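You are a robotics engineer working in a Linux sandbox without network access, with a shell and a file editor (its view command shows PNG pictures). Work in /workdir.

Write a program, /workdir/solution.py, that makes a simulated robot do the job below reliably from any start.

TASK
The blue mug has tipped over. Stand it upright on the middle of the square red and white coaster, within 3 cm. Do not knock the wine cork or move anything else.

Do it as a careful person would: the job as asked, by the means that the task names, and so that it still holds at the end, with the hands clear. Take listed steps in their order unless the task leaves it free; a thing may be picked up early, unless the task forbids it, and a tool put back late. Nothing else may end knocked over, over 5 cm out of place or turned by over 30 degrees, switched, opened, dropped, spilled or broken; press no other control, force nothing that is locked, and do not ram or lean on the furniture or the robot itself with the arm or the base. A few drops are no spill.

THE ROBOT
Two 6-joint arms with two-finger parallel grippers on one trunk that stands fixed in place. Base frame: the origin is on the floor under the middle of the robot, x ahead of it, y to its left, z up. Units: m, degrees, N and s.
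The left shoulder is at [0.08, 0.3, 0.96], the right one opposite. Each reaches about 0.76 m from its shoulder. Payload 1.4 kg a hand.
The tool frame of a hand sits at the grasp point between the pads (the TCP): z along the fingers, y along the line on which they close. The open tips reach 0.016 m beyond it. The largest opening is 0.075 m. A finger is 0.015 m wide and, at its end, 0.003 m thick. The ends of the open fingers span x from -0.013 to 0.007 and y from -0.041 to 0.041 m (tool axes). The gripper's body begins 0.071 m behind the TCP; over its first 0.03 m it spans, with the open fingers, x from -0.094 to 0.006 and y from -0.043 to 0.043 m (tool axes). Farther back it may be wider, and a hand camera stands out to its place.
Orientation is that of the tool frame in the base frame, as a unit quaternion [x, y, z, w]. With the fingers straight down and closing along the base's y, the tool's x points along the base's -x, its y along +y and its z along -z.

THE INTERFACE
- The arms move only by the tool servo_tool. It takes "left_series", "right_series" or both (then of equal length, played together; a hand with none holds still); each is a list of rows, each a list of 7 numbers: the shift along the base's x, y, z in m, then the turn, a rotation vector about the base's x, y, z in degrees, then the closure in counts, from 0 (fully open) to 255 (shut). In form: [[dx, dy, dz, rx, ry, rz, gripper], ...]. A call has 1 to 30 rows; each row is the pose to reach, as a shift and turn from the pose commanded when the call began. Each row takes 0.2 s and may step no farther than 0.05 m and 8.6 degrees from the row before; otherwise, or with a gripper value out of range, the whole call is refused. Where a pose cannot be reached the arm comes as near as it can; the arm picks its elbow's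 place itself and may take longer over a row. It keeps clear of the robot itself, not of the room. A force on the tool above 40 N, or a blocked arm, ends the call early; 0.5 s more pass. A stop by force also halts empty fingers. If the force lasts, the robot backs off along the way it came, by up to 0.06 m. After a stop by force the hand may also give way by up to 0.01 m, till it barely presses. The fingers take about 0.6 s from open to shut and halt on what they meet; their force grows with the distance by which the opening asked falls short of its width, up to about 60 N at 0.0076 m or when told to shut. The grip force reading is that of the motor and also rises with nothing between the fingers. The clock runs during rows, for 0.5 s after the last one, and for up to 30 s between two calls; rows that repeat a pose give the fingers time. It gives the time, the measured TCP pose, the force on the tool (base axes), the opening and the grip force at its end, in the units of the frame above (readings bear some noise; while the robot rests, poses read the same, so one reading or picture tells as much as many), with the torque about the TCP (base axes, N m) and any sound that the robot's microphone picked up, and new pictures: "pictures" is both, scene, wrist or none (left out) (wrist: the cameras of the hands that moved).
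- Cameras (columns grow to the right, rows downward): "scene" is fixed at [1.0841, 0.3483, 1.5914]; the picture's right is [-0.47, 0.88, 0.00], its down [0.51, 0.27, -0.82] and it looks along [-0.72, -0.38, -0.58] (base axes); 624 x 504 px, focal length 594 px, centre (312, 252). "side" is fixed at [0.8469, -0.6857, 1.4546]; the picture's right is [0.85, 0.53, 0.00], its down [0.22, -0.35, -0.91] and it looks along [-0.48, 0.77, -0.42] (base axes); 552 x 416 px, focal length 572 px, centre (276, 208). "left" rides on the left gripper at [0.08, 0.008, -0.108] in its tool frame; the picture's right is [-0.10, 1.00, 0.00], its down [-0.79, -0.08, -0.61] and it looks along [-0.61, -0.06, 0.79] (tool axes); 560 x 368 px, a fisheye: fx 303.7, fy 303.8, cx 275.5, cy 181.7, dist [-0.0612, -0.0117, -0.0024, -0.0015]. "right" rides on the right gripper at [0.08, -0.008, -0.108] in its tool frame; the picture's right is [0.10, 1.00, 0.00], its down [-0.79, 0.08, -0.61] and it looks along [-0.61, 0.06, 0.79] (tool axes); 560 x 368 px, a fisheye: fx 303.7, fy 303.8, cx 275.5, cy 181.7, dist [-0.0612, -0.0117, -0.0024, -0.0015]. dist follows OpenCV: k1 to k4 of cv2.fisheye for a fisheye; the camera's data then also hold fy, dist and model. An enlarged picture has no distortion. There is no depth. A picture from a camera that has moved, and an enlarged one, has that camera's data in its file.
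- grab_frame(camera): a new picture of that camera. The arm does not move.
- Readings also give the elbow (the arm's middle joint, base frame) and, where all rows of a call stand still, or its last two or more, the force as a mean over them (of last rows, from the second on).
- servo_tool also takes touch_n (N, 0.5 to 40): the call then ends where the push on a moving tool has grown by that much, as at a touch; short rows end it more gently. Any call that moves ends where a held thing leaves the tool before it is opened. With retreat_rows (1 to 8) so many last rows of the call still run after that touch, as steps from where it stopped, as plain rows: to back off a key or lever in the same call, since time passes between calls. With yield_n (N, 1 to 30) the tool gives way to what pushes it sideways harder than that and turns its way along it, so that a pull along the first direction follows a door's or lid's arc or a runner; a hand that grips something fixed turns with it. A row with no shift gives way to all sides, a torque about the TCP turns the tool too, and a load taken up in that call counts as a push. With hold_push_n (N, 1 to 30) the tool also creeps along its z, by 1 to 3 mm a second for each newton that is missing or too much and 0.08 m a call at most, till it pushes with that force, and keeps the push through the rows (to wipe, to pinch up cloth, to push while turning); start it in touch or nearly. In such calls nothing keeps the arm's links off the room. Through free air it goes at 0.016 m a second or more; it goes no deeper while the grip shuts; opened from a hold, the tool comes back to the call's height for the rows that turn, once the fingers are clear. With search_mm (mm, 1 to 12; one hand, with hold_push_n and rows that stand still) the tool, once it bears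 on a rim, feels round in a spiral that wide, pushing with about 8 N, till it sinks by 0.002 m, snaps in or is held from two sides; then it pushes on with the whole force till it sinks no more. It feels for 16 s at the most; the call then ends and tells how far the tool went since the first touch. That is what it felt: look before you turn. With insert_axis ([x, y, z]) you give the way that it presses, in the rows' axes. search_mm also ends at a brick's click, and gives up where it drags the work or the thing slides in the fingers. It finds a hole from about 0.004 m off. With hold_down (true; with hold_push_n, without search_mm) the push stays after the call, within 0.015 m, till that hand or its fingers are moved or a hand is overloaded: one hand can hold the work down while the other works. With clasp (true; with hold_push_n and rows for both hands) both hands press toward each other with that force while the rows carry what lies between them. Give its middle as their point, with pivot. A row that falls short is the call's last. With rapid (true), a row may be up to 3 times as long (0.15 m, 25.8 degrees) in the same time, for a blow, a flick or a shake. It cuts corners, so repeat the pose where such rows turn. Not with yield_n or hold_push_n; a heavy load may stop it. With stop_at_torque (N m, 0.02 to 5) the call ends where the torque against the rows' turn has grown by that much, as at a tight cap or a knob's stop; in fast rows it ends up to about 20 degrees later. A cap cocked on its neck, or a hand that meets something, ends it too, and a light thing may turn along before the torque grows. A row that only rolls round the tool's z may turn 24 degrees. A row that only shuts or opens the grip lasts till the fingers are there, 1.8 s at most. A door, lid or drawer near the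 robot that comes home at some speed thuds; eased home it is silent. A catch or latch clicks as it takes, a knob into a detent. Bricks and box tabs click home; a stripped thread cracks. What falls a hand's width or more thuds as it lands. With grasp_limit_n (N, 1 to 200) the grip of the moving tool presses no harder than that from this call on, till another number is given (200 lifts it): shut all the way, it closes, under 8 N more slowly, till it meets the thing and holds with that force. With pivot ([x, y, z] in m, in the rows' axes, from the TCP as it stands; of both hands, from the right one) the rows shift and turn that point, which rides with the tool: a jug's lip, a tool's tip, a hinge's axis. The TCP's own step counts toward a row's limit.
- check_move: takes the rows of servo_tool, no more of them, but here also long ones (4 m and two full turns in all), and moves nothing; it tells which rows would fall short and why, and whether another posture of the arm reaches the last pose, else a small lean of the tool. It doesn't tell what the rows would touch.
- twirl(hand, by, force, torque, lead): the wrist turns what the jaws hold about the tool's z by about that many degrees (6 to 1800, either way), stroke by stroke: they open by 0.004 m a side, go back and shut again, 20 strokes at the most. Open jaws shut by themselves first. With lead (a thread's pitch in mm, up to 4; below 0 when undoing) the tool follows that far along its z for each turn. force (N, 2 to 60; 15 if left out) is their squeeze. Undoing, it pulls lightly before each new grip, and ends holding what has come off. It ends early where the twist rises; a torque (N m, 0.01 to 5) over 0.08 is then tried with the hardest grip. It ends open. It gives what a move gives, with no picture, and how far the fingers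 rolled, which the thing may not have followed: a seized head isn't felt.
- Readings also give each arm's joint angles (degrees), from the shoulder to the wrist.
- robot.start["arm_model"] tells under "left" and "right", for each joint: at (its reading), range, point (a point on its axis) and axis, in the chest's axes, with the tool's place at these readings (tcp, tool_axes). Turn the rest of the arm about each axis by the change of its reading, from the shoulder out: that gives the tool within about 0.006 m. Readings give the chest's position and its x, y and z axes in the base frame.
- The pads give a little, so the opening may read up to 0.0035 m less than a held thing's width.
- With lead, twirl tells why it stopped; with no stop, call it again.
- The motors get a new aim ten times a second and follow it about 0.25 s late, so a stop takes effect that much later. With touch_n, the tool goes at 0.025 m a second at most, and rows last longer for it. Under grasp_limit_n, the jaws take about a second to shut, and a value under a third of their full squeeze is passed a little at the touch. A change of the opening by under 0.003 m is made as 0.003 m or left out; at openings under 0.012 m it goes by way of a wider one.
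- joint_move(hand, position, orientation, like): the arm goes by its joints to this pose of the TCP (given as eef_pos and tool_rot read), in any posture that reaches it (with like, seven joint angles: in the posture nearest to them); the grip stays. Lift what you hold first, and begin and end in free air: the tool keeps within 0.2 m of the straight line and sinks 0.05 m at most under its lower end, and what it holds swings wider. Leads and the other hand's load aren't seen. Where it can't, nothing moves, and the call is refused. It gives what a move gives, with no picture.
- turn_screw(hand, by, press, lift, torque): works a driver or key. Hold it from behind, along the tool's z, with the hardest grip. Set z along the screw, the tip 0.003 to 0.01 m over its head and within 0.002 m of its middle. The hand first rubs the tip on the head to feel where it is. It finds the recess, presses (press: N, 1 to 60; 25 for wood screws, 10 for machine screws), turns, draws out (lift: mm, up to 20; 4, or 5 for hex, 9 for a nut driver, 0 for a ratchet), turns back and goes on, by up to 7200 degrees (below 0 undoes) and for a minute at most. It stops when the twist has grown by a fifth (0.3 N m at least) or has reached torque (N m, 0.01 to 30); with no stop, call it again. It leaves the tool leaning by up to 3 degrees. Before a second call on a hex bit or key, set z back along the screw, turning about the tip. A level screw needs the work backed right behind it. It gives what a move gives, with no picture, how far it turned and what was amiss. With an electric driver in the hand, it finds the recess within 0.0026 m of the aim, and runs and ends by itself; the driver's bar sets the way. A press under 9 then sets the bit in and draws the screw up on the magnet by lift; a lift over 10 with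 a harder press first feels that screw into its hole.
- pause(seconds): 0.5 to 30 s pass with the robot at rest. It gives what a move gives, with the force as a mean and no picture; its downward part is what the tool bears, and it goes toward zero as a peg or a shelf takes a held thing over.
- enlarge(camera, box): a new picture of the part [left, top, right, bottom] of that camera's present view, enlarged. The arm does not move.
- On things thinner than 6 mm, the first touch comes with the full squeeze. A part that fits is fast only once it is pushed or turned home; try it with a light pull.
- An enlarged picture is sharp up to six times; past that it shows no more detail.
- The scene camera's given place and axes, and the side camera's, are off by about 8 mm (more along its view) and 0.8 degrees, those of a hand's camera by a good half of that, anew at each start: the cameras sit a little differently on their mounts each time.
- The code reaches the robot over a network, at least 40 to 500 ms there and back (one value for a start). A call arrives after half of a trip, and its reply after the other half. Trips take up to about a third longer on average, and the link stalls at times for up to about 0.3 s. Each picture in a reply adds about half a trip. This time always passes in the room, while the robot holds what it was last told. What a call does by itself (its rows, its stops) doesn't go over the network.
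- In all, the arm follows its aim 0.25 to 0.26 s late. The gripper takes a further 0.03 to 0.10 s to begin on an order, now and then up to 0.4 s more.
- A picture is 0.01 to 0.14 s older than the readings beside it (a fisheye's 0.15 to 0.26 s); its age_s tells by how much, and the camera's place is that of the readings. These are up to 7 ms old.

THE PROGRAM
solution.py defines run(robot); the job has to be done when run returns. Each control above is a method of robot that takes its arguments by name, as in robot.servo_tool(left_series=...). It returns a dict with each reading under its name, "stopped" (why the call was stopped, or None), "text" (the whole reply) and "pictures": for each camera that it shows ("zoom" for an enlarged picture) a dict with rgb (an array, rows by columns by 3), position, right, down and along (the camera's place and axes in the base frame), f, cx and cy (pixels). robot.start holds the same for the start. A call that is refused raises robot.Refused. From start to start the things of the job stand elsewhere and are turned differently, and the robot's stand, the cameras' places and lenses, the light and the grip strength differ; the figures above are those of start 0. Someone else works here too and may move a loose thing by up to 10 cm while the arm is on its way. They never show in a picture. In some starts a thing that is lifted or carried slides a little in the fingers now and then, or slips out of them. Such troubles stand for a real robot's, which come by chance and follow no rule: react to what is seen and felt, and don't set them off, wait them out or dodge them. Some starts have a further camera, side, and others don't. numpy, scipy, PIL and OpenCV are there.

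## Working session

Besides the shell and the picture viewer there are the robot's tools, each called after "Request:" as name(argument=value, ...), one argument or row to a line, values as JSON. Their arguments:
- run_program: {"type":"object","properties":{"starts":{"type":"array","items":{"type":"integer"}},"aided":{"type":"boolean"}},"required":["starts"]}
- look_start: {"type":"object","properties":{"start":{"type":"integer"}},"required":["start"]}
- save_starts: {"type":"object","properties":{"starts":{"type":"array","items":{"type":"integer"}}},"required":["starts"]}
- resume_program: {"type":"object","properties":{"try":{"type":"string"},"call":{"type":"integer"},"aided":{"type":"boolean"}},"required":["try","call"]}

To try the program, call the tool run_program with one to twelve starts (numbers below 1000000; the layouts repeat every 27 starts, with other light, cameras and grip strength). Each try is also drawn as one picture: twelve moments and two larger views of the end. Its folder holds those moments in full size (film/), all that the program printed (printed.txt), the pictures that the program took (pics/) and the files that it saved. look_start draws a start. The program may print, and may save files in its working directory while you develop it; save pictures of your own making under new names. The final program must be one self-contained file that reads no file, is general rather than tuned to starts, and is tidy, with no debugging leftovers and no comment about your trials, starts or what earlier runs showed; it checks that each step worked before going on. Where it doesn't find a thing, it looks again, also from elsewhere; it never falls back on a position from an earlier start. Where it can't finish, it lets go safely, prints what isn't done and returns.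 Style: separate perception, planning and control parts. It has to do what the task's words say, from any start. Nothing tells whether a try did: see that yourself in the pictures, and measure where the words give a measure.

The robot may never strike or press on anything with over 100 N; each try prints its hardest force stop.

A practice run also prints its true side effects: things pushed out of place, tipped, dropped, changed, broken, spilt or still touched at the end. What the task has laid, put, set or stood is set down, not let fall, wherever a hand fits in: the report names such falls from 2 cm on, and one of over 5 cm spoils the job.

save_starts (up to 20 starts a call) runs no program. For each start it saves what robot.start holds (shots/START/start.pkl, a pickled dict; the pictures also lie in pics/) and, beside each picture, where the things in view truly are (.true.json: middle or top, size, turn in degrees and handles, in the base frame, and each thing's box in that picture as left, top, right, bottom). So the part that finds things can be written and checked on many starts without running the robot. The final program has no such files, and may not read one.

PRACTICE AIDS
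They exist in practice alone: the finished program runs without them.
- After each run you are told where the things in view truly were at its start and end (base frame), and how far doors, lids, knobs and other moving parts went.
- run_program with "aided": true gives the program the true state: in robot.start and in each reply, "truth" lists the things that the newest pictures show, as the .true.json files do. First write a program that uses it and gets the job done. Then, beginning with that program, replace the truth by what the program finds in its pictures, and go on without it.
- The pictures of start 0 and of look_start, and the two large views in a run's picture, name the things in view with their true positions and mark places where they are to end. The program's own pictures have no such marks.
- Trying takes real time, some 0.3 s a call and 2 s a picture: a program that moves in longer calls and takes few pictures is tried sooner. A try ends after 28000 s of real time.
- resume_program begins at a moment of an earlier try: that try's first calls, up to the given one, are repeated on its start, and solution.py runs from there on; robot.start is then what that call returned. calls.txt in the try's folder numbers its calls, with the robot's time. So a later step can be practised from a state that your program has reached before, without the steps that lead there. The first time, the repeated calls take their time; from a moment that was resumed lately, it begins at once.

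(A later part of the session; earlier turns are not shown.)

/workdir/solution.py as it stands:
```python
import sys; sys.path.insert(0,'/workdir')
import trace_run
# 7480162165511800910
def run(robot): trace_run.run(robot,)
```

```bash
def frame(z, x):''')
a=s.index("def mug_mouth");b=s.index("def mug_tilt");s=s[:a]+s[b:]
open(p,'w').write(s)
EOF
cat > parts/3_planning.py <<'EOF'
# ======================================================================
# Planning
# ======================================================================

PINCH_DEPTH = 0.028
ENTRY_OPENING, RELEASE_OPENING = 0.048, 0.036
CARRY_HEIGHT = 0.024
HANDLE_SHARE = 0.019
TOO_COSTLY = 100.0


@dataclass
class Pinch:
    """A hold on the rim: by which arm, and the tool's pose in the mug's frame."""
    hand: str
    grip: np.ndarray
    cost: float
    reaches_goal: bool


def lookout(kin, target):
    """Joint values that raise a hand and show its camera the counter round a target."""
    away = np.asarray(target) - kin.base[:2]
    shoulder, elbow, pitch = (np.interp(np.linalg.norm(away), [0.42, 0.69, 0.93], values)
                              for values in ([-20, 0, 0], [0, -27, -32], [82, 81, 78]))
    return np.array([np.arctan2(away[1], away[0]), *np.radians([shoulder, elbow, pitch, 0, 0])])


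def off_centre(mug, coaster):
    """How far the mug's axis, or its middle with the handle, is from the coaster's middle."""
    middles = apply(mug, np.array([[0, 0, 0], [HANDLE_SHARE, 0, 0]]))
    return np.linalg.norm(middles[:, :2] - coaster, axis=1).max()


def rim_grip(angle, lean, side):
    """The tool's pose in the mug's frame for a pinch at this angle round the rim.

    The tool leans about its closing line; the wedge of the finger is centred
    where it crosses the rim.
    """
    outward = radial(angle)
    across = np.cross(side * outward, -UP)
    z = -UP * np.cos(lean) - across * np.sin(lean)
    x = np.cross(side * outward, z)
    tip = FINGERTIP * z
    slopes = np.tan(lean), np.tan(lean - np.radians(40))
    crossing = tip @ across + PINCH_DEPTH * np.mean(slopes) + 0.0033 * np.sin(lean) * (slopes[0] - slopes[1])
    p = outward * (MUG_RADIUS - 0.005) - across * crossing + UP * (MUG_HEIGHT - PINCH_DEPTH - tip[2])
    return pose(np.column_stack([x, side * outward, z]), p)


def pinch_depth(grip):
    """How far past the rim the fingertips are."""
    return MUG_HEIGHT - grip[2, 3] - FINGERTIP * grip[2, 2]


def approach_poses(mug, grip):
    """The tool's poses on the way in: for a first look, before the mouth, and at the pinch."""
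    pinch, axis = mug @ grip, mug[:3, 2]
    return np.stack([shifted(pinch, axis * (PINCH_DEPTH + 0.035) + UP * 0.03 * (1 - axis[2])),
                     shifted(pinch, axis * (PINCH_DEPTH + 0.012)), pinch], -3)


def room(middles, radii, posts):
    """Least distance from balls to upright cylinders (x, y, radius, top)."""
    least = np.full(middles.shape[:-2], 1.0)
    for x, y, radius, top in posts:
        out, over = np.hypot(middles[..., 0] - x, middles[..., 1] - y) - radius, middles[..., 2] - top
        distance = np.hypot(np.maximum(out, 0), np.maximum(over, 0)) + np.minimum(np.maximum(out, over), 0)
        least = np.minimum(least, (distance - radii).min(-1))
    return least


def tightness(margin, ample):
    """A cost that is nothing where a margin is ample and too much where it is used up."""
    return 0.4 * np.maximum(ample - margin, 0) ** 2 / (ample * np.maximum(margin, ample / 1000))


def posture_cost(kin, q, opening, posts, ample=0.055):
    middles, radii = kin.balls(q, opening)
    return (tightness(kin.margin(q), np.radians(20))
            + tightness((middles[..., 2] - radii).min(-1) - COUNTER - 0.003, 0.03)
            + 4 * tightness(room(middles, radii, posts) - 0.006, ample))


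def tool_cost(kin, tools, opening, posts):
    q, spare = kin.inverse(tools)
    return posture_cost(kin, q, opening, posts) + tightness(spare, 0.05)


def holding_cost(kin, mugs, grip, posts):
    load = room(apply(mugs, MUG_BALLS[:, :3]), MUG_BALLS[:, 3], posts)
    return tool_cost(kin, mugs @ grip, 0.008, posts) + 4 * tightness(load - 0.002, 0.05)


def mug_posts(mug):
    """The mug as an obstacle."""
    balls = apply(mug, MUG_BALLS[:, :3])
    axis = apply(mug, np.outer([0.01, 0.0475, 0.085], UP))
    radius = MUG_RADIUS - 0.012 * (1 - abs(mug[2, 2]))
    return ([(x, y, radius, balls[:, 2].max()) for x, y, _ in axis]
            + [(x, y, 0.005, z + 0.005) for x, y, z in apply(mug, HANDLE_LINE)])


def best_stand(kin, grip, spot, posts):
    """The easiest way for this grip to stand the mug at a spot, and its cost.

    The mug is set a little off toward the side without the handle, so that it
    is central both with and without it.
    """
    swings = np.radians(np.arange(-100, 101, 10))
    away = np.arctan2(spot[1] - kin.base[1], spot[0] - kin.base[0])
    yaws = away + swings - np.arctan2(grip[1, 2], grip[0, 2])
    mugs = pose(turn(2, yaws), np.append(spot, COUNTER) - radial(yaws) * HANDLE_SHARE / 4)
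    low = holding_cost(kin, mugs, grip, posts)
    high = tool_cost(kin, shifted(mugs @ grip, UP * (PINCH_DEPTH + 0.02)), RELEASE_OPENING, posts)
    cost = np.maximum(low, high) + 0.1 * swings ** 2
    return mugs[np.argmin(cost)], cost.min()


def plan_pinch(kins, layout):
    """The best rim pinch of either arm, or None if the rim is out of reach."""
    mug = layout.mug
    lying = mug_tilt(mug) > np.radians(45)
    top = np.arctan2(mug[2, 1], mug[2, 0]) if lying else 0.0
    options = [(offset, lean, side) for offset in np.radians(np.arange(-180, 180, 15))
               for lean in np.radians([0, 10, 20, 30, 35, 40, 45, 50, 55, 60]) for side in (1, -1)
               if np.cos(top + offset) < np.cos(np.radians(50))]
    grips = np.array([rim_grip(top + offset, lean, side) for offset, lean, side in options])
    offsets, leans, _ = np.array(options).T
    awkward = ((leans - np.radians(30)) / np.radians(35)) ** 2 + lying * 0.6 * offsets ** 2
    found = []
    for hand, kin in kins.items():
        costs = tool_cost(kin, approach_poses(mug, grips), ENTRY_OPENING, layout.posts).max(-1) + awkward
        for i in np.argsort(costs)[:40]:
            if costs[i] < TOO_COSTLY:
                stand = best_stand(kin, grips[i], layout.coaster, layout.posts)[1]
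                found.append(Pinch(hand, grips[i], costs[i] + min(stand, 20.0), stand < TOO_COSTLY))
    return min(found, key=lambda pinch: pinch.cost, default=None)


def plan_transit(kin, start, end, opening, posts):
    """The freest joint path for the empty hand, straight or bowed, and whether it is clear."""
    s = np.linspace(0, 1, 41)[:, None]
    bows = np.random.default_rng(0).normal(size=(400, 2, 6)) * np.radians([10, 16, 14, 18, 12, 12])
    bows *= np.linspace(0, 1.5, len(bows))[:, None, None]
    paths = (start + s * (end - start)
             + bows[:, :1] * np.sin(np.pi * s) + 0.5 * bows[:, 1:] * np.sin(2 * np.pi * s))
    cost = posture_cost(kin, paths, opening, posts, ample=0.09)
    best = np.argmin(cost[:, 1:].mean(1) + 0.1 * np.abs(np.diff(paths, axis=1)).sum((1, 2)))
    return paths[best], cost[best, 3:].max() < TOO_COSTLY


def carry_path(start, end, bow, height):
    """Mug poses from start to over end, low over the counter and bowed to one side."""
    s = np.linspace(0, 1, 25)
    A, B = (pose(T[:3, :3], mug_middle(T)) for T in (start, end))
    aside = np.cross(UP, unit(B[:3, 3] - A[:3, 3] + [1e-6, 0, 0]))
    mugs = shifted(between(A, B, s), np.outer(bow * np.sin(np.pi * s), aside))
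    mugs = shifted(mugs, -mugs[:, :3, 2] * MUG_HEIGHT / 2)
    return at_height(mugs, CARRY_HEIGHT + (height - CARRY_HEIGHT) * np.minimum(1, 3 * np.sin(np.pi * s)))


def path_cost(kin, mugs, grip, layout):
    """What a way costs; it may begin as tight as it has to, but not twist the arm round."""
    cost = holding_cost(kin, mugs, grip, layout.posts)
    cost = np.where(cost <= cost[0], np.minimum(cost, 10.0), cost)
    jump = np.abs(np.diff(kin.inverse(mugs @ grip)[0], axis=0)).max()
    unknown = 1 - layout.bareness(mug_middle(mugs))
    return (cost.max() + cost.mean()) / 2 + 2 * unknown.mean() + TOO_COSTLY * (jump > np.radians(25))


def plan_delivery(kin, grip, layout):
    """The mug's poses on the best way to hover over the coaster, or None."""
    end, cost = best_stand(kin, grip, layout.coaster, layout.posts)
    ways = [(carry_path(layout.mug, end, bow, height), 5 * abs(bow) + 30 * (height - CARRY_HEIGHT))
            for bow in (0, -0.03, 0.03, -0.06, 0.06, -0.1, 0.1) for height in (CARRY_HEIGHT, 0.06)]
    costs = [path_cost(kin, mugs, grip, layout) + extra for mugs, extra in ways]
    return ways[np.argmin(costs)][0] if max(cost, min(costs)) < TOO_COSTLY else None


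def plan_righting(kin, grip, layout):
    """The mug's poses as it is turned upright over a bare spot near by, or None."""
    best, least = None, TOO_COSTLY
    for offset in np.vstack([circle(radius, 0, 16) for radius in (0.03, 0.06, 0.09, 0.12, 0.16)]):
        spot = (mug_middle(layout.mug) + offset)[:2]
        to_go = np.linalg.norm(spot - layout.coaster)
        end, cost = best_stand(kin, grip, spot, layout.posts)
        cost += 3 * (np.linalg.norm(offset) + to_go) + 0.5 * (to_go < 0.1) + 5 * (1 - layout.bareness(spot))
        if cost < least:
            mugs = carry_path(layout.mug, end, 0, CARRY_HEIGHT)
            cost += path_cost(kin, mugs, grip, layout)
            if cost < least:
                best, least = mugs, cost
    return best


def strides(mugs):
    """A way cut into parts short enough to check the hold between them."""
    steps = np.array([gap(A, B) for A, B in zip(mugs, mugs[1:])]).sum(0)
    return np.array_split(mugs[1:], int(np.ceil(max(steps[0] / 0.075, steps[1] / np.radians(35), 1))))
EOF
python3 - <<'EOF'
p='/workdir/parts/4_control.py';s=open(p).read()
s=s.replace('''    """Drives one arm along joint paths, making up for its friction and its sag."""''','''    """Drives one arm along joint paths, making up for its friction and its sag.

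    The bias is what the hand's camera has shown the tool's reading to be off by.
    """''')
s=s.replace('''        self.closure = 0
        self.rebase()

    @property
    def tool(self):
''','''        self.closure = 0
        self.bias = np.zeros(6)
        self.rebase()

    @property
    def reading(self):
''').replace('''    @property
    def q(self):''','''    @property
    def tool(self):
        return nudged(self.reading, self.bias)

    @property
    def q(self):''').replace('''    @property
    def squeeze(self):
        return self.reply[self.hand + "_gripper_force"]

''','''    def calibrate(self, view):
        """Take over the correction that a view of this hand's camera has been given."""
        self.bias = change_between(self.reading, view.pose @ np.linalg.inv(view.read) @ self.reading)

''').replace("self.aim = self.kin.forward(self.q)","self.aim = self.reading")
s=s.replace("def send(self, aims, **options):","def send(self, aims):").replace('pictures="none", **options)','pictures="none")')
a=s.index("    def set_opening")
s=s[:a]+'''    def preset_opening(self, opening):
        """Have the fingers take this opening with the next move."""
        self.closure = int(round(255 * (1 - opening / MAX_OPENING)))

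    def set_opening(self, opening):
        self.preset_opening(opening)
        return self.send([self.aim] * 3)

    def lower_until_borne(self, expected):
        """Lower the tool in short steps until it stops following; True if it did."""
        if not self.move_line(shifted(self.tool, -UP * max(expected - 0.010, 0.003)), 0.04):
            return False
        top, sent, step = self.tool[2, 3], 0.0, 0.008
        while top - self.tool[2, 3] < 0.045:
            if not self.send(self.rows_to(self.aim, shifted(self.aim, -UP * step), 0.025)):
                return False
            sent += step
            if sent - (top - self.tool[2, 3]) > 0.011:
                return True
        return False
'''
open(p,'w').write(s)
EOF
cat > parts/5_task.py <<'EOF'
# ======================================================================
# The job
# ======================================================================

ATTEMPTS = 8
SEARCH_TARGETS = [(0.55, 0.1), (0.5, 0.3), (0.55, -0.15), (0.72, 0.15), (0.42, 0.0)]
LOAD_SAG = 0.012
LEAST_DEPTH = 0.014
WALL_OPENINGS = 0.0015, 0.018


class Job:
    """Looks, picks the mug up, rights it, sets it on the coaster and looks again, until it stands there."""

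    def __init__(self, robot):
        self.arms = {hand: Arm(robot, hand) for hand in HANDS}
        self.eyes = Eyes(robot)
        self.layout = None
        self.arm = None
        self.grip = None

    def do(self):
        """Gives what isn't done, or None when the job is."""
        places = self.eyes.first_glance()
        for arm in self.arms.values():
            arm.move_line(shifted(arm.tool, UP * 0.07), 0.15)
        for attempt in range(ATTEMPTS + 1):
            if not self.survey(places):
                return "the mug and the coaster could not both be found"
            places = [mug_middle(self.layout.mug)[:2], self.layout.coaster]
            fault = self.fault()
            if fault is None or attempt == ATTEMPTS:
                return fault
            pinch = plan_pinch({hand: arm.kin for hand, arm in self.arms.items()}, self.layout)
            if pinch is None:
                return fault + ", and neither hand can reach its rim"
            self.arm = self.arms[pinch.hand]
            if self.reach(pinch) and self.pick_up(pinch):
                self.carry(pinch)
            self.let_go()

    def fault(self):
        mug = self.layout.mug
        if mug_tilt(mug) > np.radians(8):
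            return "the mug does not stand upright"
        if off_centre(mug, self.layout.coaster) > 0.025:
            return "the mug stands, but not on the middle of the coaster"
        return None

    def survey(self, places):
        """Raise both hands and look, toward the given places first; True if enough was seen."""
        found = False
        for target in ([np.mean(places, axis=0)] if places else []) + SEARCH_TARGETS:
            posts = self.layout.posts + mug_posts(self.layout.mug) if self.layout else []
            for arm in self.arms.values():
                end = lookout(arm.kin, target)
                if np.abs(end - arm.q).max() > np.radians(8):
                    arm.preset_opening(MAX_OPENING)
                    arm.follow(plan_transit(arm.kin, arm.q, end, MAX_OPENING, posts)[0], 0.2)
                    arm.bias = np.zeros(6)
            layout = self.eyes.survey()
            if layout:
                self.layout, found = layout, True
                if layout.corks and layout.bottles or self.fault() is None:
                    break
        return found

    def mug_has_moved(self, views):
        mug, seen = self.layout.mug, find_mug(views)
        if seen is None or np.subtract(*support(views, [seen, mug])) < 0.15:
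            return False
        if np.linalg.norm(mug_middle(seen) - mug_middle(mug)) < 0.008 and abs(seen[:3, 2] @ mug[:3, 2]) > 0.98:
            return False
        self.layout.mug = seen
        return True

    def sight(self):
        """Find the hand's true place by the resting mug; False if the mug isn't where it was."""
        views = self.eyes.watch(self.arm.hand)
        if self.mug_has_moved(views):
            return False
        own = self.eyes.own_view(self.arm)
        mug = fit_mug(self.layout.mug, KNOWN, views, own)
        if not shows_mug(own, mug):
            return False
        self.arm.calibrate(own)
        self.layout.mug = mug
        return True

    def reach(self, pinch):
        """Bring the open fingers astride the mug's wall; True if they are."""
        arm, layout = self.arm, self.layout
        look, before, astride = approach_poses(layout.mug, pinch.grip)
        path, clear = plan_transit(arm.kin, arm.q, arm.kin.inverse(look)[0], ENTRY_OPENING,
                                   layout.posts + mug_posts(layout.mug))
        if not clear:
            return False
        arm.preset_opening(ENTRY_OPENING)
        for part in (path[1:22], path[22:34]):
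            if not arm.follow(part, 0.15) or self.mug_has_moved(self.eyes.watch(arm.hand)):
                return False
        if not (arm.follow(path[34:], 0.1) and self.sight()):
            return False
        for target in (before, astride):
            for _ in range(3):
                if not (arm.move_line(target, 0.05, 0.003, tries=2) and self.sight()):
                    return False
                if gap(arm.tool, target)[0] < 0.005:
                    break
            if gap(arm.tool, target)[0] > 0.010:
                return False
        return True

    def track(self):
        """Measure the held mug and the hand anew; gives the watching views, or None if the mug is gone."""
        arm = self.arm
        views = self.eyes.watch(arm.hand)
        mug, own = find_held_mug(arm.tool @ np.linalg.inv(self.grip), views, self.eyes.own_view(arm))
        if arm.opening < WALL_OPENINGS[0] or not shows_mug(own, mug):
            return None
        arm.calibrate(own)
        self.layout.mug, self.grip = mug, np.linalg.inv(mug) @ arm.tool
        return views

    def pick_up(self, pinch):
        """Shut the fingers and lift; True if the mug hangs in a sound pinch."""
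        arm = self.arm
        self.grip = pinch.grip
        if not (arm.set_opening(0.0) and WALL_OPENINGS[0] < arm.opening < WALL_OPENINGS[1]):
            return False
        rise = CARRY_HEIGHT + LOAD_SAG
        for _ in range(4):
            if not arm.move_line(shifted(arm.tool, UP * rise), 0.06) or self.track() is None:
                return False
            if pinch_depth(self.grip) < LEAST_DEPTH:
                return False
            rise = CARRY_HEIGHT - mug_height(self.layout.mug)
            if rise < 0.008:
                return True
        return False

    def convey(self, way):
        """Take the mug along a way, or until something has moved; False if the hold doesn't last."""
        arm, layout = self.arm, self.layout
        for part in strides(way):
            if not arm.follow(arm.kin.inverse(part @ self.grip)[0], 0.09):
                return False
            views = self.track()
            if views is None:
                return False
            if mug_tilt(part[-1]) < np.radians(10) and mug_height(part[-1]) < CARRY_HEIGHT + 0.005:
                if pinch_depth(self.grip) < LEAST_DEPTH:
                    return False
                if layout.refresh(views):
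                    break
        return True

    def carry(self, pinch):
        """Right the mug and bring it over the coaster, as far as the hold and the arm allow."""
        kin, layout = self.arm.kin, self.layout
        if mug_tilt(layout.mug) > np.radians(20) or not pinch.reaches_goal:
            way = plan_righting(kin, self.grip, layout)
            if way is None or not self.convey(way):
                return
        for _ in range(6):
            if off_centre(layout.mug, layout.coaster) < 0.019 and mug_tilt(layout.mug) < np.radians(4):
                return
            way = plan_delivery(kin, self.grip, layout)
            if way is None or not self.convey(way):
                return

    def set_down(self):
        """Lower what is held until the counter bears it."""
        arm = self.arm
        for _ in range(3):
            if arm.opening < WALL_OPENINGS[0]:
                return
            arm.lower_until_borne(mug_height(arm.tool @ np.linalg.inv(self.grip)))
            if self.track() is None or mug_height(self.layout.mug) < 0.007:
                return

    def let_go(self):
        """Set the mug down if it is held, open, and draw the fingers out of its mouth."""
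        arm, self_grip = self.arm, self.grip
        if arm is None:
            return
        if self.grip is not None:
            self.set_down()
            arm.set_opening(RELEASE_OPENING)
        mug = self.layout.mug
        tips = np.linalg.inv(mug) @ arm.tool
        if np.hypot(*tips[:2, 3]) < 0.07 and pinch_depth(tips) > -0.02:
            arm.move_line(shifted(arm.tool, mug[:3, 2] * (min(pinch_depth(tips), 0.04) + 0.025)), 0.06)
        if mug_tilt(mug) > np.radians(45):
            arm.move_line(shifted(arm.tool, UP * 0.04), 0.08)
        self.arm = self.grip = None


def run(robot):
    job = Job(robot)
    try:
        undone = job.do()
    except robot.Refused as refusal:
        undone = f"the robot refused a call ({refusal})"
    finally:
        job.let_go()
    print("The mug stands on the middle of the coaster." if undone is None else f"Not done: {undone}.")
EOF
sed -i 's/arm, self_grip = self.arm, self.grip/arm = self.arm/' parts/5_task.py
cat > build.py <<'EOF'
import glob,sys
src="\n\n".join(open(f).read().rstrip("\n")+"\n" for f in sorted(glob.glob('/workdir/parts/*.py')))
open('/workdir/built.py','w').write(src)
open('/workdir/solution.py','w').write(src if sys.argv[1]=='final' else f"import sys; sys.path.insert(0,'/workdir')\nimport trace_run\n# {hash(src)}\ndef run(robot): trace_run.run(robot,{sys.argv[2] if len(sys.argv)>2 else ''})\n")
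EOF
cat > trace_run.py <<'EOF'
"""diagnostics round the built program (aided runs only)"""
from spy import *
import importlib,io,contextlib
import built as S
def run(robot,hide_side=False,keep=False):
    robot=Spy(robot,keep=keep,hide_side=hide_side);log=open('trace.txt','w');J=S.Job
    def P(*a): print(*a,file=log,flush=True)
    mm=lambda v:(np.asarray(v)*1000).round().astype(int).tolist()
    def state(job):
        T=true_mug(robot.T['mug']);s='t%.0f #%d true %s h%d tilt%d'%(robot.log[-1][3].get('time',0),robot.n,mm(T[:2,3]),S.mug_height(T)*1000,np.degrees(S.mug_tilt(T)))
        if job.layout is not None:
            M=job.layout.mug;s+=' err %s %s cerr %s'%(mm(S.mug_middle(M)-S.mug_middle(T)),np.degrees(S.to_rotvec(T[:3,:3].T@M[:3,:3])).round().astype(int).tolist(),mm(job.layout.coaster-robot.T['coaster']['centre'][:2]))
        if job.arm is not None:
            a=job.arm;s+=' bias %s open %.1f/%.0fN'%((a.bias*[1e3,1e3,1e3,57,57,57]).round().astype(int).tolist(),a.opening*1000,a.reply[a.hand+'_gripper_force'])
            b,r=a.kin.balls(a.q,a.opening);tp=true_posts(robot.T,o);s+=' room %d/%d'%(S.room(b,r,tp)*1000,S.room(S.apply(T,S.MUG_BALLS[:,:3]),S.MUG_BALLS[:,3],tp)*1000)
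            if job.grip is not None:s+=' depth %d'%(S.pinch_depth(job.grip)*1000)
        return s
    o=np.array(robot.T['wooden board']['centre'][:2])-[0.57,-0.37]
    stats={}
    def wrap(name):
        f=getattr(J,name)
        def g(self,*a):
            r=f(self,*a);stats[name]=stats.get(name,0)+1
            v='views' if isinstance(r,list) else r
            P(name,v,state(self))
            if name=='survey' and r:P('    steady',list(self.eyes.steady),'corks',[mm(c[:2]) for c in self.layout.corks],'true',mm(robot.T['wine cork']['centre'][:2]),'bottles',[mm(c[:2]-np.array(true_posts(robot.T,o)[0][:2])) for c in self.layout.bottles[::2]])
            if name in('reach','pick_up','convey') and not r:print('  ',name,'failed',state(self))
            return r
        setattr(J,name,g)
    for n in('survey','sight','reach','track','pick_up','convey','carry','set_down','let_go'):wrap(n)
    pp=S.plan_pinch
    def plan(k,l):
        p=pp(k,l);P('pinch',p and (p.hand,round(p.cost,2),p.reaches_goal,mm(p.grip[:3,3]),'lean',np.degrees(np.arccos(-p.grip[2,2])).round()));return p
    S.plan_pinch=plan
    try:S.run(robot)
    finally:
        robot.save();T=true_mug(robot.T['mug']);c=np.array(robot.T['coaster']['centre'][:2])
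        print('RESULT axis',mm(T[:2,3]-c),'worst',mm(S.off_centre(T,c)),'tilt',robot.T['mug']['tilt'],'surveys',stats.get('survey'))
EOF
cat > t_plan.py <<'EOF'
from dev import *
import time
S=load('01234')
for s in range(27):
    st=start(s);T=truth(s);kins={h:S.Kinematics(st,h) for h in S.HANDS};tp=true_posts(T)
    o=np.array(T['wooden board']['centre'][:2])-[0.57,-0.37];g=S.counter_grid()
    import cv2
    M=true_mug(T['mug'])
    bare=cv2.blur(np.float32((g[...,0]>0.4+o[0])&(g[...,0]<0.7+o[0])&(g[...,1]>-0.2+o[1])&(np.linalg.norm(g[...,:2]-S.mug_middle(M)[:2],axis=-1)>0.055)),(25,25))
    L=S.Layout(M,np.array(T['coaster']['centre'][:2]),tp[2:],tp[:2],bare);t=time.time()
    p=S.plan_pinch(kins,L);k=kins[p.hand];A=S.approach_poses(M,p.grip);mid=(S.mug_middle(M)[:2]+L.coaster)/2
    path,clear=S.plan_transit(k,S.lookout(k,mid),k.inverse(A[0])[0],0.048,tp+S.mug_posts(M))
    r=S.plan_righting(k,p.grip,L);rc=S.path_cost(k,r,p.grip,L);L.mug=r[-1];d=S.plan_delivery(k,p.grip,L)
    def info(q,op=0.048):
        b,rr=k.balls(q,op);w,wr=kins['right'].balls(S.lookout(kins['right'],mid),0.075)
        return 'room %3d jm %2d arm %3d'%(S.room(b,rr,tp).min()*1000,np.degrees(k.margin(q).min()),(np.linalg.norm(b[...,None,:]-w,axis=-1)-rr[:,None]-wr).min()*1000)
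    print(s,p.hand,'%.1f'%p.cost,'lean %d'%np.degrees(np.arccos(-p.grip[2,2])),'ang %d'%np.degrees(np.arctan2(p.grip[1,3],p.grip[0,3])),'| A',info(k.inverse(A)[0]),'sp %d'%(k.inverse(A)[1].min()*1000),'| T',clear,info(path),'| R %.1f'%rc,(r[-1][:2,3]-S.mug_middle(M)[:2]).round(2),info(k.inverse(r@p.grip)[0],.008),'| D %.1f'%S.path_cost(k,d,p.grip,L),'h %d'%(S.mug_height(d).max()*1000),info(k.inverse(d@p.grip)[0],.008),len(S.strides(r)),len(S.strides(d)),'%.1f'%(time.time()-t))
EOF
python3 t_plan.py; python3 build.py trace
```

```text
0 left 0.2 lean 40 ang -111 | A room  47 jm 29 arm 254 sp 73 | T True room  47 jm  6 arm 135 | R 0.6 [-0.15  0.06] room  61 jm 29 arm  66 | D 0.0 h 24 room 202 jm 46 arm  66 3 3 0.4
1 left 0.2 lean 40 ang -111 | A room  47 jm 29 arm 268 sp 89 | T True room  46 jm  6 arm 142 | R 0.7 [-0.09  0.09] room  61 jm 29 arm 136 | D 0.0 h 24 room 180 jm 46 arm 136 3 2 0.4
2 left 0.2 lean 40 ang -111 | A room  47 jm 29 arm 227 sp 89 | T True room  47 jm  6 arm 128 | R 0.6 [-0.07  0.15] room  61 jm 29 arm 154 | D 0.0 h 24 room 152 jm 46 arm 154 3 4 0.4
3 left 0.2 lean 40 ang -111 | A room  47 jm 29 arm 221 sp 73 | T True room  47 jm  6 arm 117 | R 0.6 [-0.12  0.11] room  61 jm 29 arm  87 | D 0.0 h 24 room 207 jm 47 arm  87 3 5 0.4
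4 left 0.7 lean 50 ang -85 | A room  41 jm 24 arm 196 sp 116 | T True room  41 jm  6 arm 119 | R 0.6 [-0.15  0.06] room  60 jm 24 arm  54 | D 0.0 h 24 room  97 jm 67 arm  54 3 2 0.4
5 left 0.2 lean 40 ang -111 | A room  47 jm 29 arm 227 sp 119 | T True room  45 jm  6 arm 117 | R 0.6 [-0.07  0.15] room  61 jm 29 arm 130 | D 0.0 h 24 room 156 jm 48 arm 130 3 3 0.4
6 left 0.5 lean 54 ang -94 | A room  54 jm 29 arm 267 sp 47 | T True room  57 jm  6 arm 138 | R 0.7 [-0.12  0.05] room  74 jm 29 arm 123 | D 0.0 h 24 room 200 jm 66 arm 123 3 2 0.4
7 left 0.2 lean 40 ang -111 | A room  47 jm 29 arm 243 sp 73 | T True room  47 jm  6 arm 126 | R 0.6 [-0.12  0.11] room  61 jm 29 arm  95 | D 0.0 h 24 room  95 jm 45 arm  95 3 3 0.4
8 left 0.2 lean 40 ang -111 | A room  47 jm 29 arm 249 sp 73 | T True room  47 jm  6 arm 131 | R 0.6 [-0.12  0.11] room  61 jm 29 arm 103 | D 0.0 h 24 room 156 jm 47 arm 103 3 3 0.4
9 left 0.2 lean 40 ang -111 | A room  47 jm 29 arm 237 sp 89 | T True room  46 jm  6 arm 130 | R 0.6 [-0.07  0.15] room  61 jm 29 arm 151 | D 0.0 h 24 room 144 jm 46 arm 151 3 3 0.4
10 left 0.3 lean 50 ang -100 | A room  58 jm 28 arm 192 sp 109 | T True room  56 jm  6 arm 103 | R 0.6 [-0.12  0.11] room  70 jm 28 arm  83 | D 0.0 h 24 room 118 jm 59 arm  83 3 2 0.4
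11 left 0.3 lean 50 ang -101 | A room  56 jm 30 arm 215 sp 134 | T True room  53 jm  6 arm 137 | R 0.6 [-0.12  0.11] room  69 jm 30 arm 115 | D 0.1 h 24 room 138 jm 59 arm 115 3 2 0.4
12 left 0.2 lean 40 ang -111 | A room  47 jm 29 arm 295 sp 41 | T True room  47 jm  6 arm 183 | R 0.6 [-0.15  0.06] room  61 jm 29 arm 125 | D 0.0 h 24 room 244 jm 46 arm 125 3 1 0.4
13 left 0.7 lean 54 ang -94 | A room  63 jm 28 arm 226 sp 92 | T True room  61 jm  6 arm 120 | R 0.6 [-0.12  0.11] room  74 jm 28 arm 121 | D 0.1 h 24 room  91 jm 56 arm 121 3 2 0.4
14 left 0.6 lean 54 ang -94 | A room  52 jm 28 arm 213 sp 137 | T True room  57 jm  6 arm 111 | R 0.6 [-0.15  0.06] room  74 jm 28 arm  61 | D 0.0 h 24 room 176 jm 63 arm  61 3 2 0.4
15 left 0.2 lean 45 ang -106 | A room  53 jm 29 arm 250 sp 81 | T True room  53 jm  6 arm 138 | R 0.7 [-0.12  0.05] room  66 jm 29 arm  96 | D 0.0 h 24 room 228 jm 52 arm  96 3 2 0.4
16 left 0.2 lean 40 ang -111 | A room  47 jm 29 arm 217 sp 73 | T True room  47 jm  6 arm 116 | R 0.6 [-0.12  0.11] room  61 jm 29 arm  84 | D 0.0 h 24 room 117 jm 47 arm  84 3 5 0.4
17 left 0.8 lean 45 ang -91 | A room  36 jm 24 arm 235 sp 65 | T True room  36 jm  6 arm 142 | R 0.6 [-0.15  0.06] room  55 jm 24 arm  74 | D 0.0 h 24 room 125 jm 56 arm  74 3 2 0.4
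18 left 0.2 lean 40 ang -111 | A room  47 jm 29 arm 269 sp 89 | T True room  46 jm  6 arm 146 | R 0.6 [-0.15  0.06] room  61 jm 29 arm  88 | D 0.0 h 24 room 153 jm 47 arm  88 3 2 0.4
19 left 0.2 lean 40 ang -111 | A room  46 jm 29 arm 238 sp 53 | T True room  47 jm  6 arm 150 | R 0.6 [-0.12  0.11] room  61 jm 29 arm 102 | D 0.0 h 24 room 124 jm 43 arm 102 3 2 0.4
20 left 0.3 lean 50 ang -100 | A room  58 jm 28 arm 219 sp 66 | T True room  58 jm  6 arm 111 | R 0.6 [-0.15  0.06] room  70 jm 28 arm  50 | D 0.0 h 24 room 142 jm 59 arm  50 3 3 0.4
21 left 0.2 lean 40 ang -111 | A room  47 jm 29 arm 234 sp 53 | T True room  47 jm  6 arm 124 | R 0.6 [-0.12  0.11] room  61 jm 29 arm 102 | D 0.0 h 24 room 179 jm 43 arm 102 3 2 0.4
22 left 0.5 lean 50 ang -100 | A room  46 jm 29 arm 257 sp 106 | T True room  50 jm  6 arm 134 | R 0.6 [-0.15  0.06] room  70 jm 29 arm  98 | D 0.1 h 24 room 185 jm 64 arm  98 3 2 0.4
23 left 1.0 lean 45 ang -106 | A room  33 jm 29 arm 271 sp 35 | T True room  35 jm  6 arm 142 | R 0.6 [-0.15  0.06] room  66 jm 29 arm 100 | D 0.0 h 24 room 160 jm 52 arm 100 3 2 0.4
24 left 0.2 lean 40 ang -111 | A room  47 jm 29 arm 232 sp 53 | T True room  47 jm  6 arm 116 | R 0.6 [-0.12  0.11] room  61 jm 29 arm  92 | D 0.0 h 24 room 126 jm 43 arm  92 3 3 0.4
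25 left 0.3 lean 35 ang -114 | A room  41 jm 29 arm 261 sp 63 | T True room  41 jm  6 arm 176 | R 0.6 [-0.15  0.06] room  57 jm 29 arm  85 | D 0.0 h 24 room 146 jm 36 arm  85 3 2 0.4
26 left 0.2 lean 40 ang -111 | A room  47 jm 29 arm 245 sp 73 | T True room  47 jm  6 arm 126 | R 0.6 [-0.12  0.11] room  61 jm 29 arm  98 | D 0.0 h 24 room 176 jm 47 arm  98 3 3 0.4
```

```bash
cd /workdir && ls && wc -l parts/* && cat build.py trace_run.py spy.py
```

```text
__pycache__
build.py
built.py
dev.py
feas.py
kin.py
kin0.py
montage.py
old
parts
pics
reg.py
runs
shots
solution.py
spy.py
start0
t_bare.py
t_col.py
t_mouth.py
t_mug.py
t_plan.py
t_reg.py
t_shape.py
t_things.py
t_track.py
trace_run.py
v
vd.py
vlog.py
xl.py
   23 parts/0_head.py
  212 parts/1_geometry.py
  449 parts/2_perception.py
  201 parts/3_planning.py
  120 parts/4_control.py
  207 parts/5_task.py
 1212 total
import glob,sys
src="\n\n".join(open(f).read().rstrip("\n")+"\n" for f in sorted(glob.glob('/workdir/parts/*.py')))
open('/workdir/built.py','w').write(src)
open('/workdir/solution.py','w').write(src if sys.argv[1]=='final' else f"import sys; sys.path.insert(0,'/workdir')\nimport trace_run\n# {hash(src)}\ndef run(robot): trace_run.run(robot,{sys.argv[2] if len(sys.argv)>2 else ''})\n")
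"""diagnostics round the built program (aided runs only)"""
from spy import *
import importlib,io,contextlib
import built as S
def run(robot,hide_side=False,keep=False):
    robot=Spy(robot,keep=keep,hide_side=hide_side);log=open('trace.txt','w');J=S.Job
    def P(*a): print(*a,file=log,flush=True)
    mm=lambda v:(np.asarray(v)*1000).round().astype(int).tolist()
    def state(job):
        T=true_mug(robot.T['mug']);s='t%.0f #%d true %s h%d tilt%d'%(robot.log[-1][3].get('time',0),robot.n,mm(T[:2,3]),S.mug_height(T)*1000,np.degrees(S.mug_tilt(T)))
        if job.layout is not None:
            M=job.layout.mug;s+=' err %s %s cerr %s'%(mm(S.mug_middle(M)-S.mug_middle(T)),np.degrees(S.to_rotvec(T[:3,:3].T@M[:3,:3])).round().astype(int).tolist(),mm(job.layout.coaster-robot.T['coaster']['centre'][:2]))
        if job.arm is not None:
            a=job.arm;s+=' bias %s open %.1f/%.0fN'%((a.bias*[1e3,1e3,1e3,57,57,57]).round().astype(int).tolist(),a.opening*1000,a.reply[a.hand+'_gripper_force'])
            b,r=a.kin.balls(a.q,a.opening);tp=true_posts(robot.T,o);s+=' room %d/%d'%(S.room(b,r,tp)*1000,S.room(S.apply(T,S.MUG_BALLS[:,:3]),S.MUG_BALLS[:,3],tp)*1000)
            if job.grip is not None:s+=' depth %d'%(S.pinch_depth(job.grip)*1000)
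        return s
    o=np.array(robot.T['wooden board']['centre'][:2])-[0.57,-0.37]
    stats={}
    def wrap(name):
        f=getattr(J,name)
        def g(self,*a):
            r=f(self,*a);stats[name]=stats.get(name,0)+1
            v='views' if isinstance(r,list) else r
            P(name,v,state(self))
            if name=='survey' and r:P('    steady',list(self.eyes.steady),'corks',[mm(c[:2]) for c in self.layout.corks],'true',mm(robot.T['wine cork']['centre'][:2]),'bottles',[mm(c[:2]-np.array(true_posts(robot.T,o)[0][:2])) for c in self.layout.bottles[::2]])
            if name in('reach','pick_up','convey') and not r:print('  ',name,'failed',state(self))
            return r
        setattr(J,name,g)
    for n in('survey','sight','reach','track','pick_up','convey','carry','set_down','let_go'):wrap(n)
    pp=S.plan_pinch
    def plan(k,l):
        p=pp(k,l);P('pinch',p and (p.hand,round(p.cost,2),p.reaches_goal,mm(p.grip[:3,3]),'lean',np.degrees(np.arccos(-p.grip[2,2])).round()));return p
    S.plan_pinch=plan
    try:S.run(robot)
    finally:
        robot.save();T=true_mug(robot.T['mug']);c=np.array(robot.T['coaster']['centre'][:2])
        print('RESULT axis',mm(T[:2,3]-c),'worst',mm(S.off_centre(T,c)),'tilt',robot.T['mug']['tilt'],'surveys',stats.get('survey'))
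from dev import *
class Spy:
    """wraps the robot and logs the truth at every call"""
    def __init__(s,robot,keep=False,hide_side=False):
        s.r=robot;s.start=robot.start;s.Refused=robot.Refused;s.T={};s.log=[];s.n=0;s.keep=keep;s.note(robot.start,'start',{})
        if hide_side: s.start=dict(robot.start,pictures={k:v for k,v in robot.start['pictures'].items() if k!='side'})
    def note(s,r,name,kw):
        for t in r.get('truth',[]):
            if t['name'] in('mug','coaster','wine cork','red wine bottle','lemon','wooden spoon'):
                o=s.T.get(t['name'])
                if o and np.linalg.norm(np.array(o['centre'])-t['centre'])>0.004 and (t['name']!='mug' or s.open>0.02):
                    print('   !! MOVED',t['name'],o['centre'],o['yaw'],o['tilt'],'->',t['centre'],t['yaw'],t['tilt'],'call',s.n,'tcp',r.get('left_eef_pos'))
            s.T[t['name']]=t
        s.open=min(r.get('left_opening',getattr(s,'open',1)),r.get('right_opening',1))
        if r.get('stopped'):print('   !! STOPPED call',s.n,r['stopped'],'|',[l for l in r['text'].split('\n') if 'sound' in l or 'heard' in l])
        s.log.append((s.n,name,kw,{k:v for k,v in r.items() if k!='text' and (s.keep or k!='pictures')},dict(s.T)))
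    def __getattr__(s,name):
        def f(**kw):
            r=getattr(s.r,name)(**kw);s.n+=1;s.note(r,name,kw);return r
        return f
    def save(s): pickle.dump(s.log,open('log.pkl','wb'))
```

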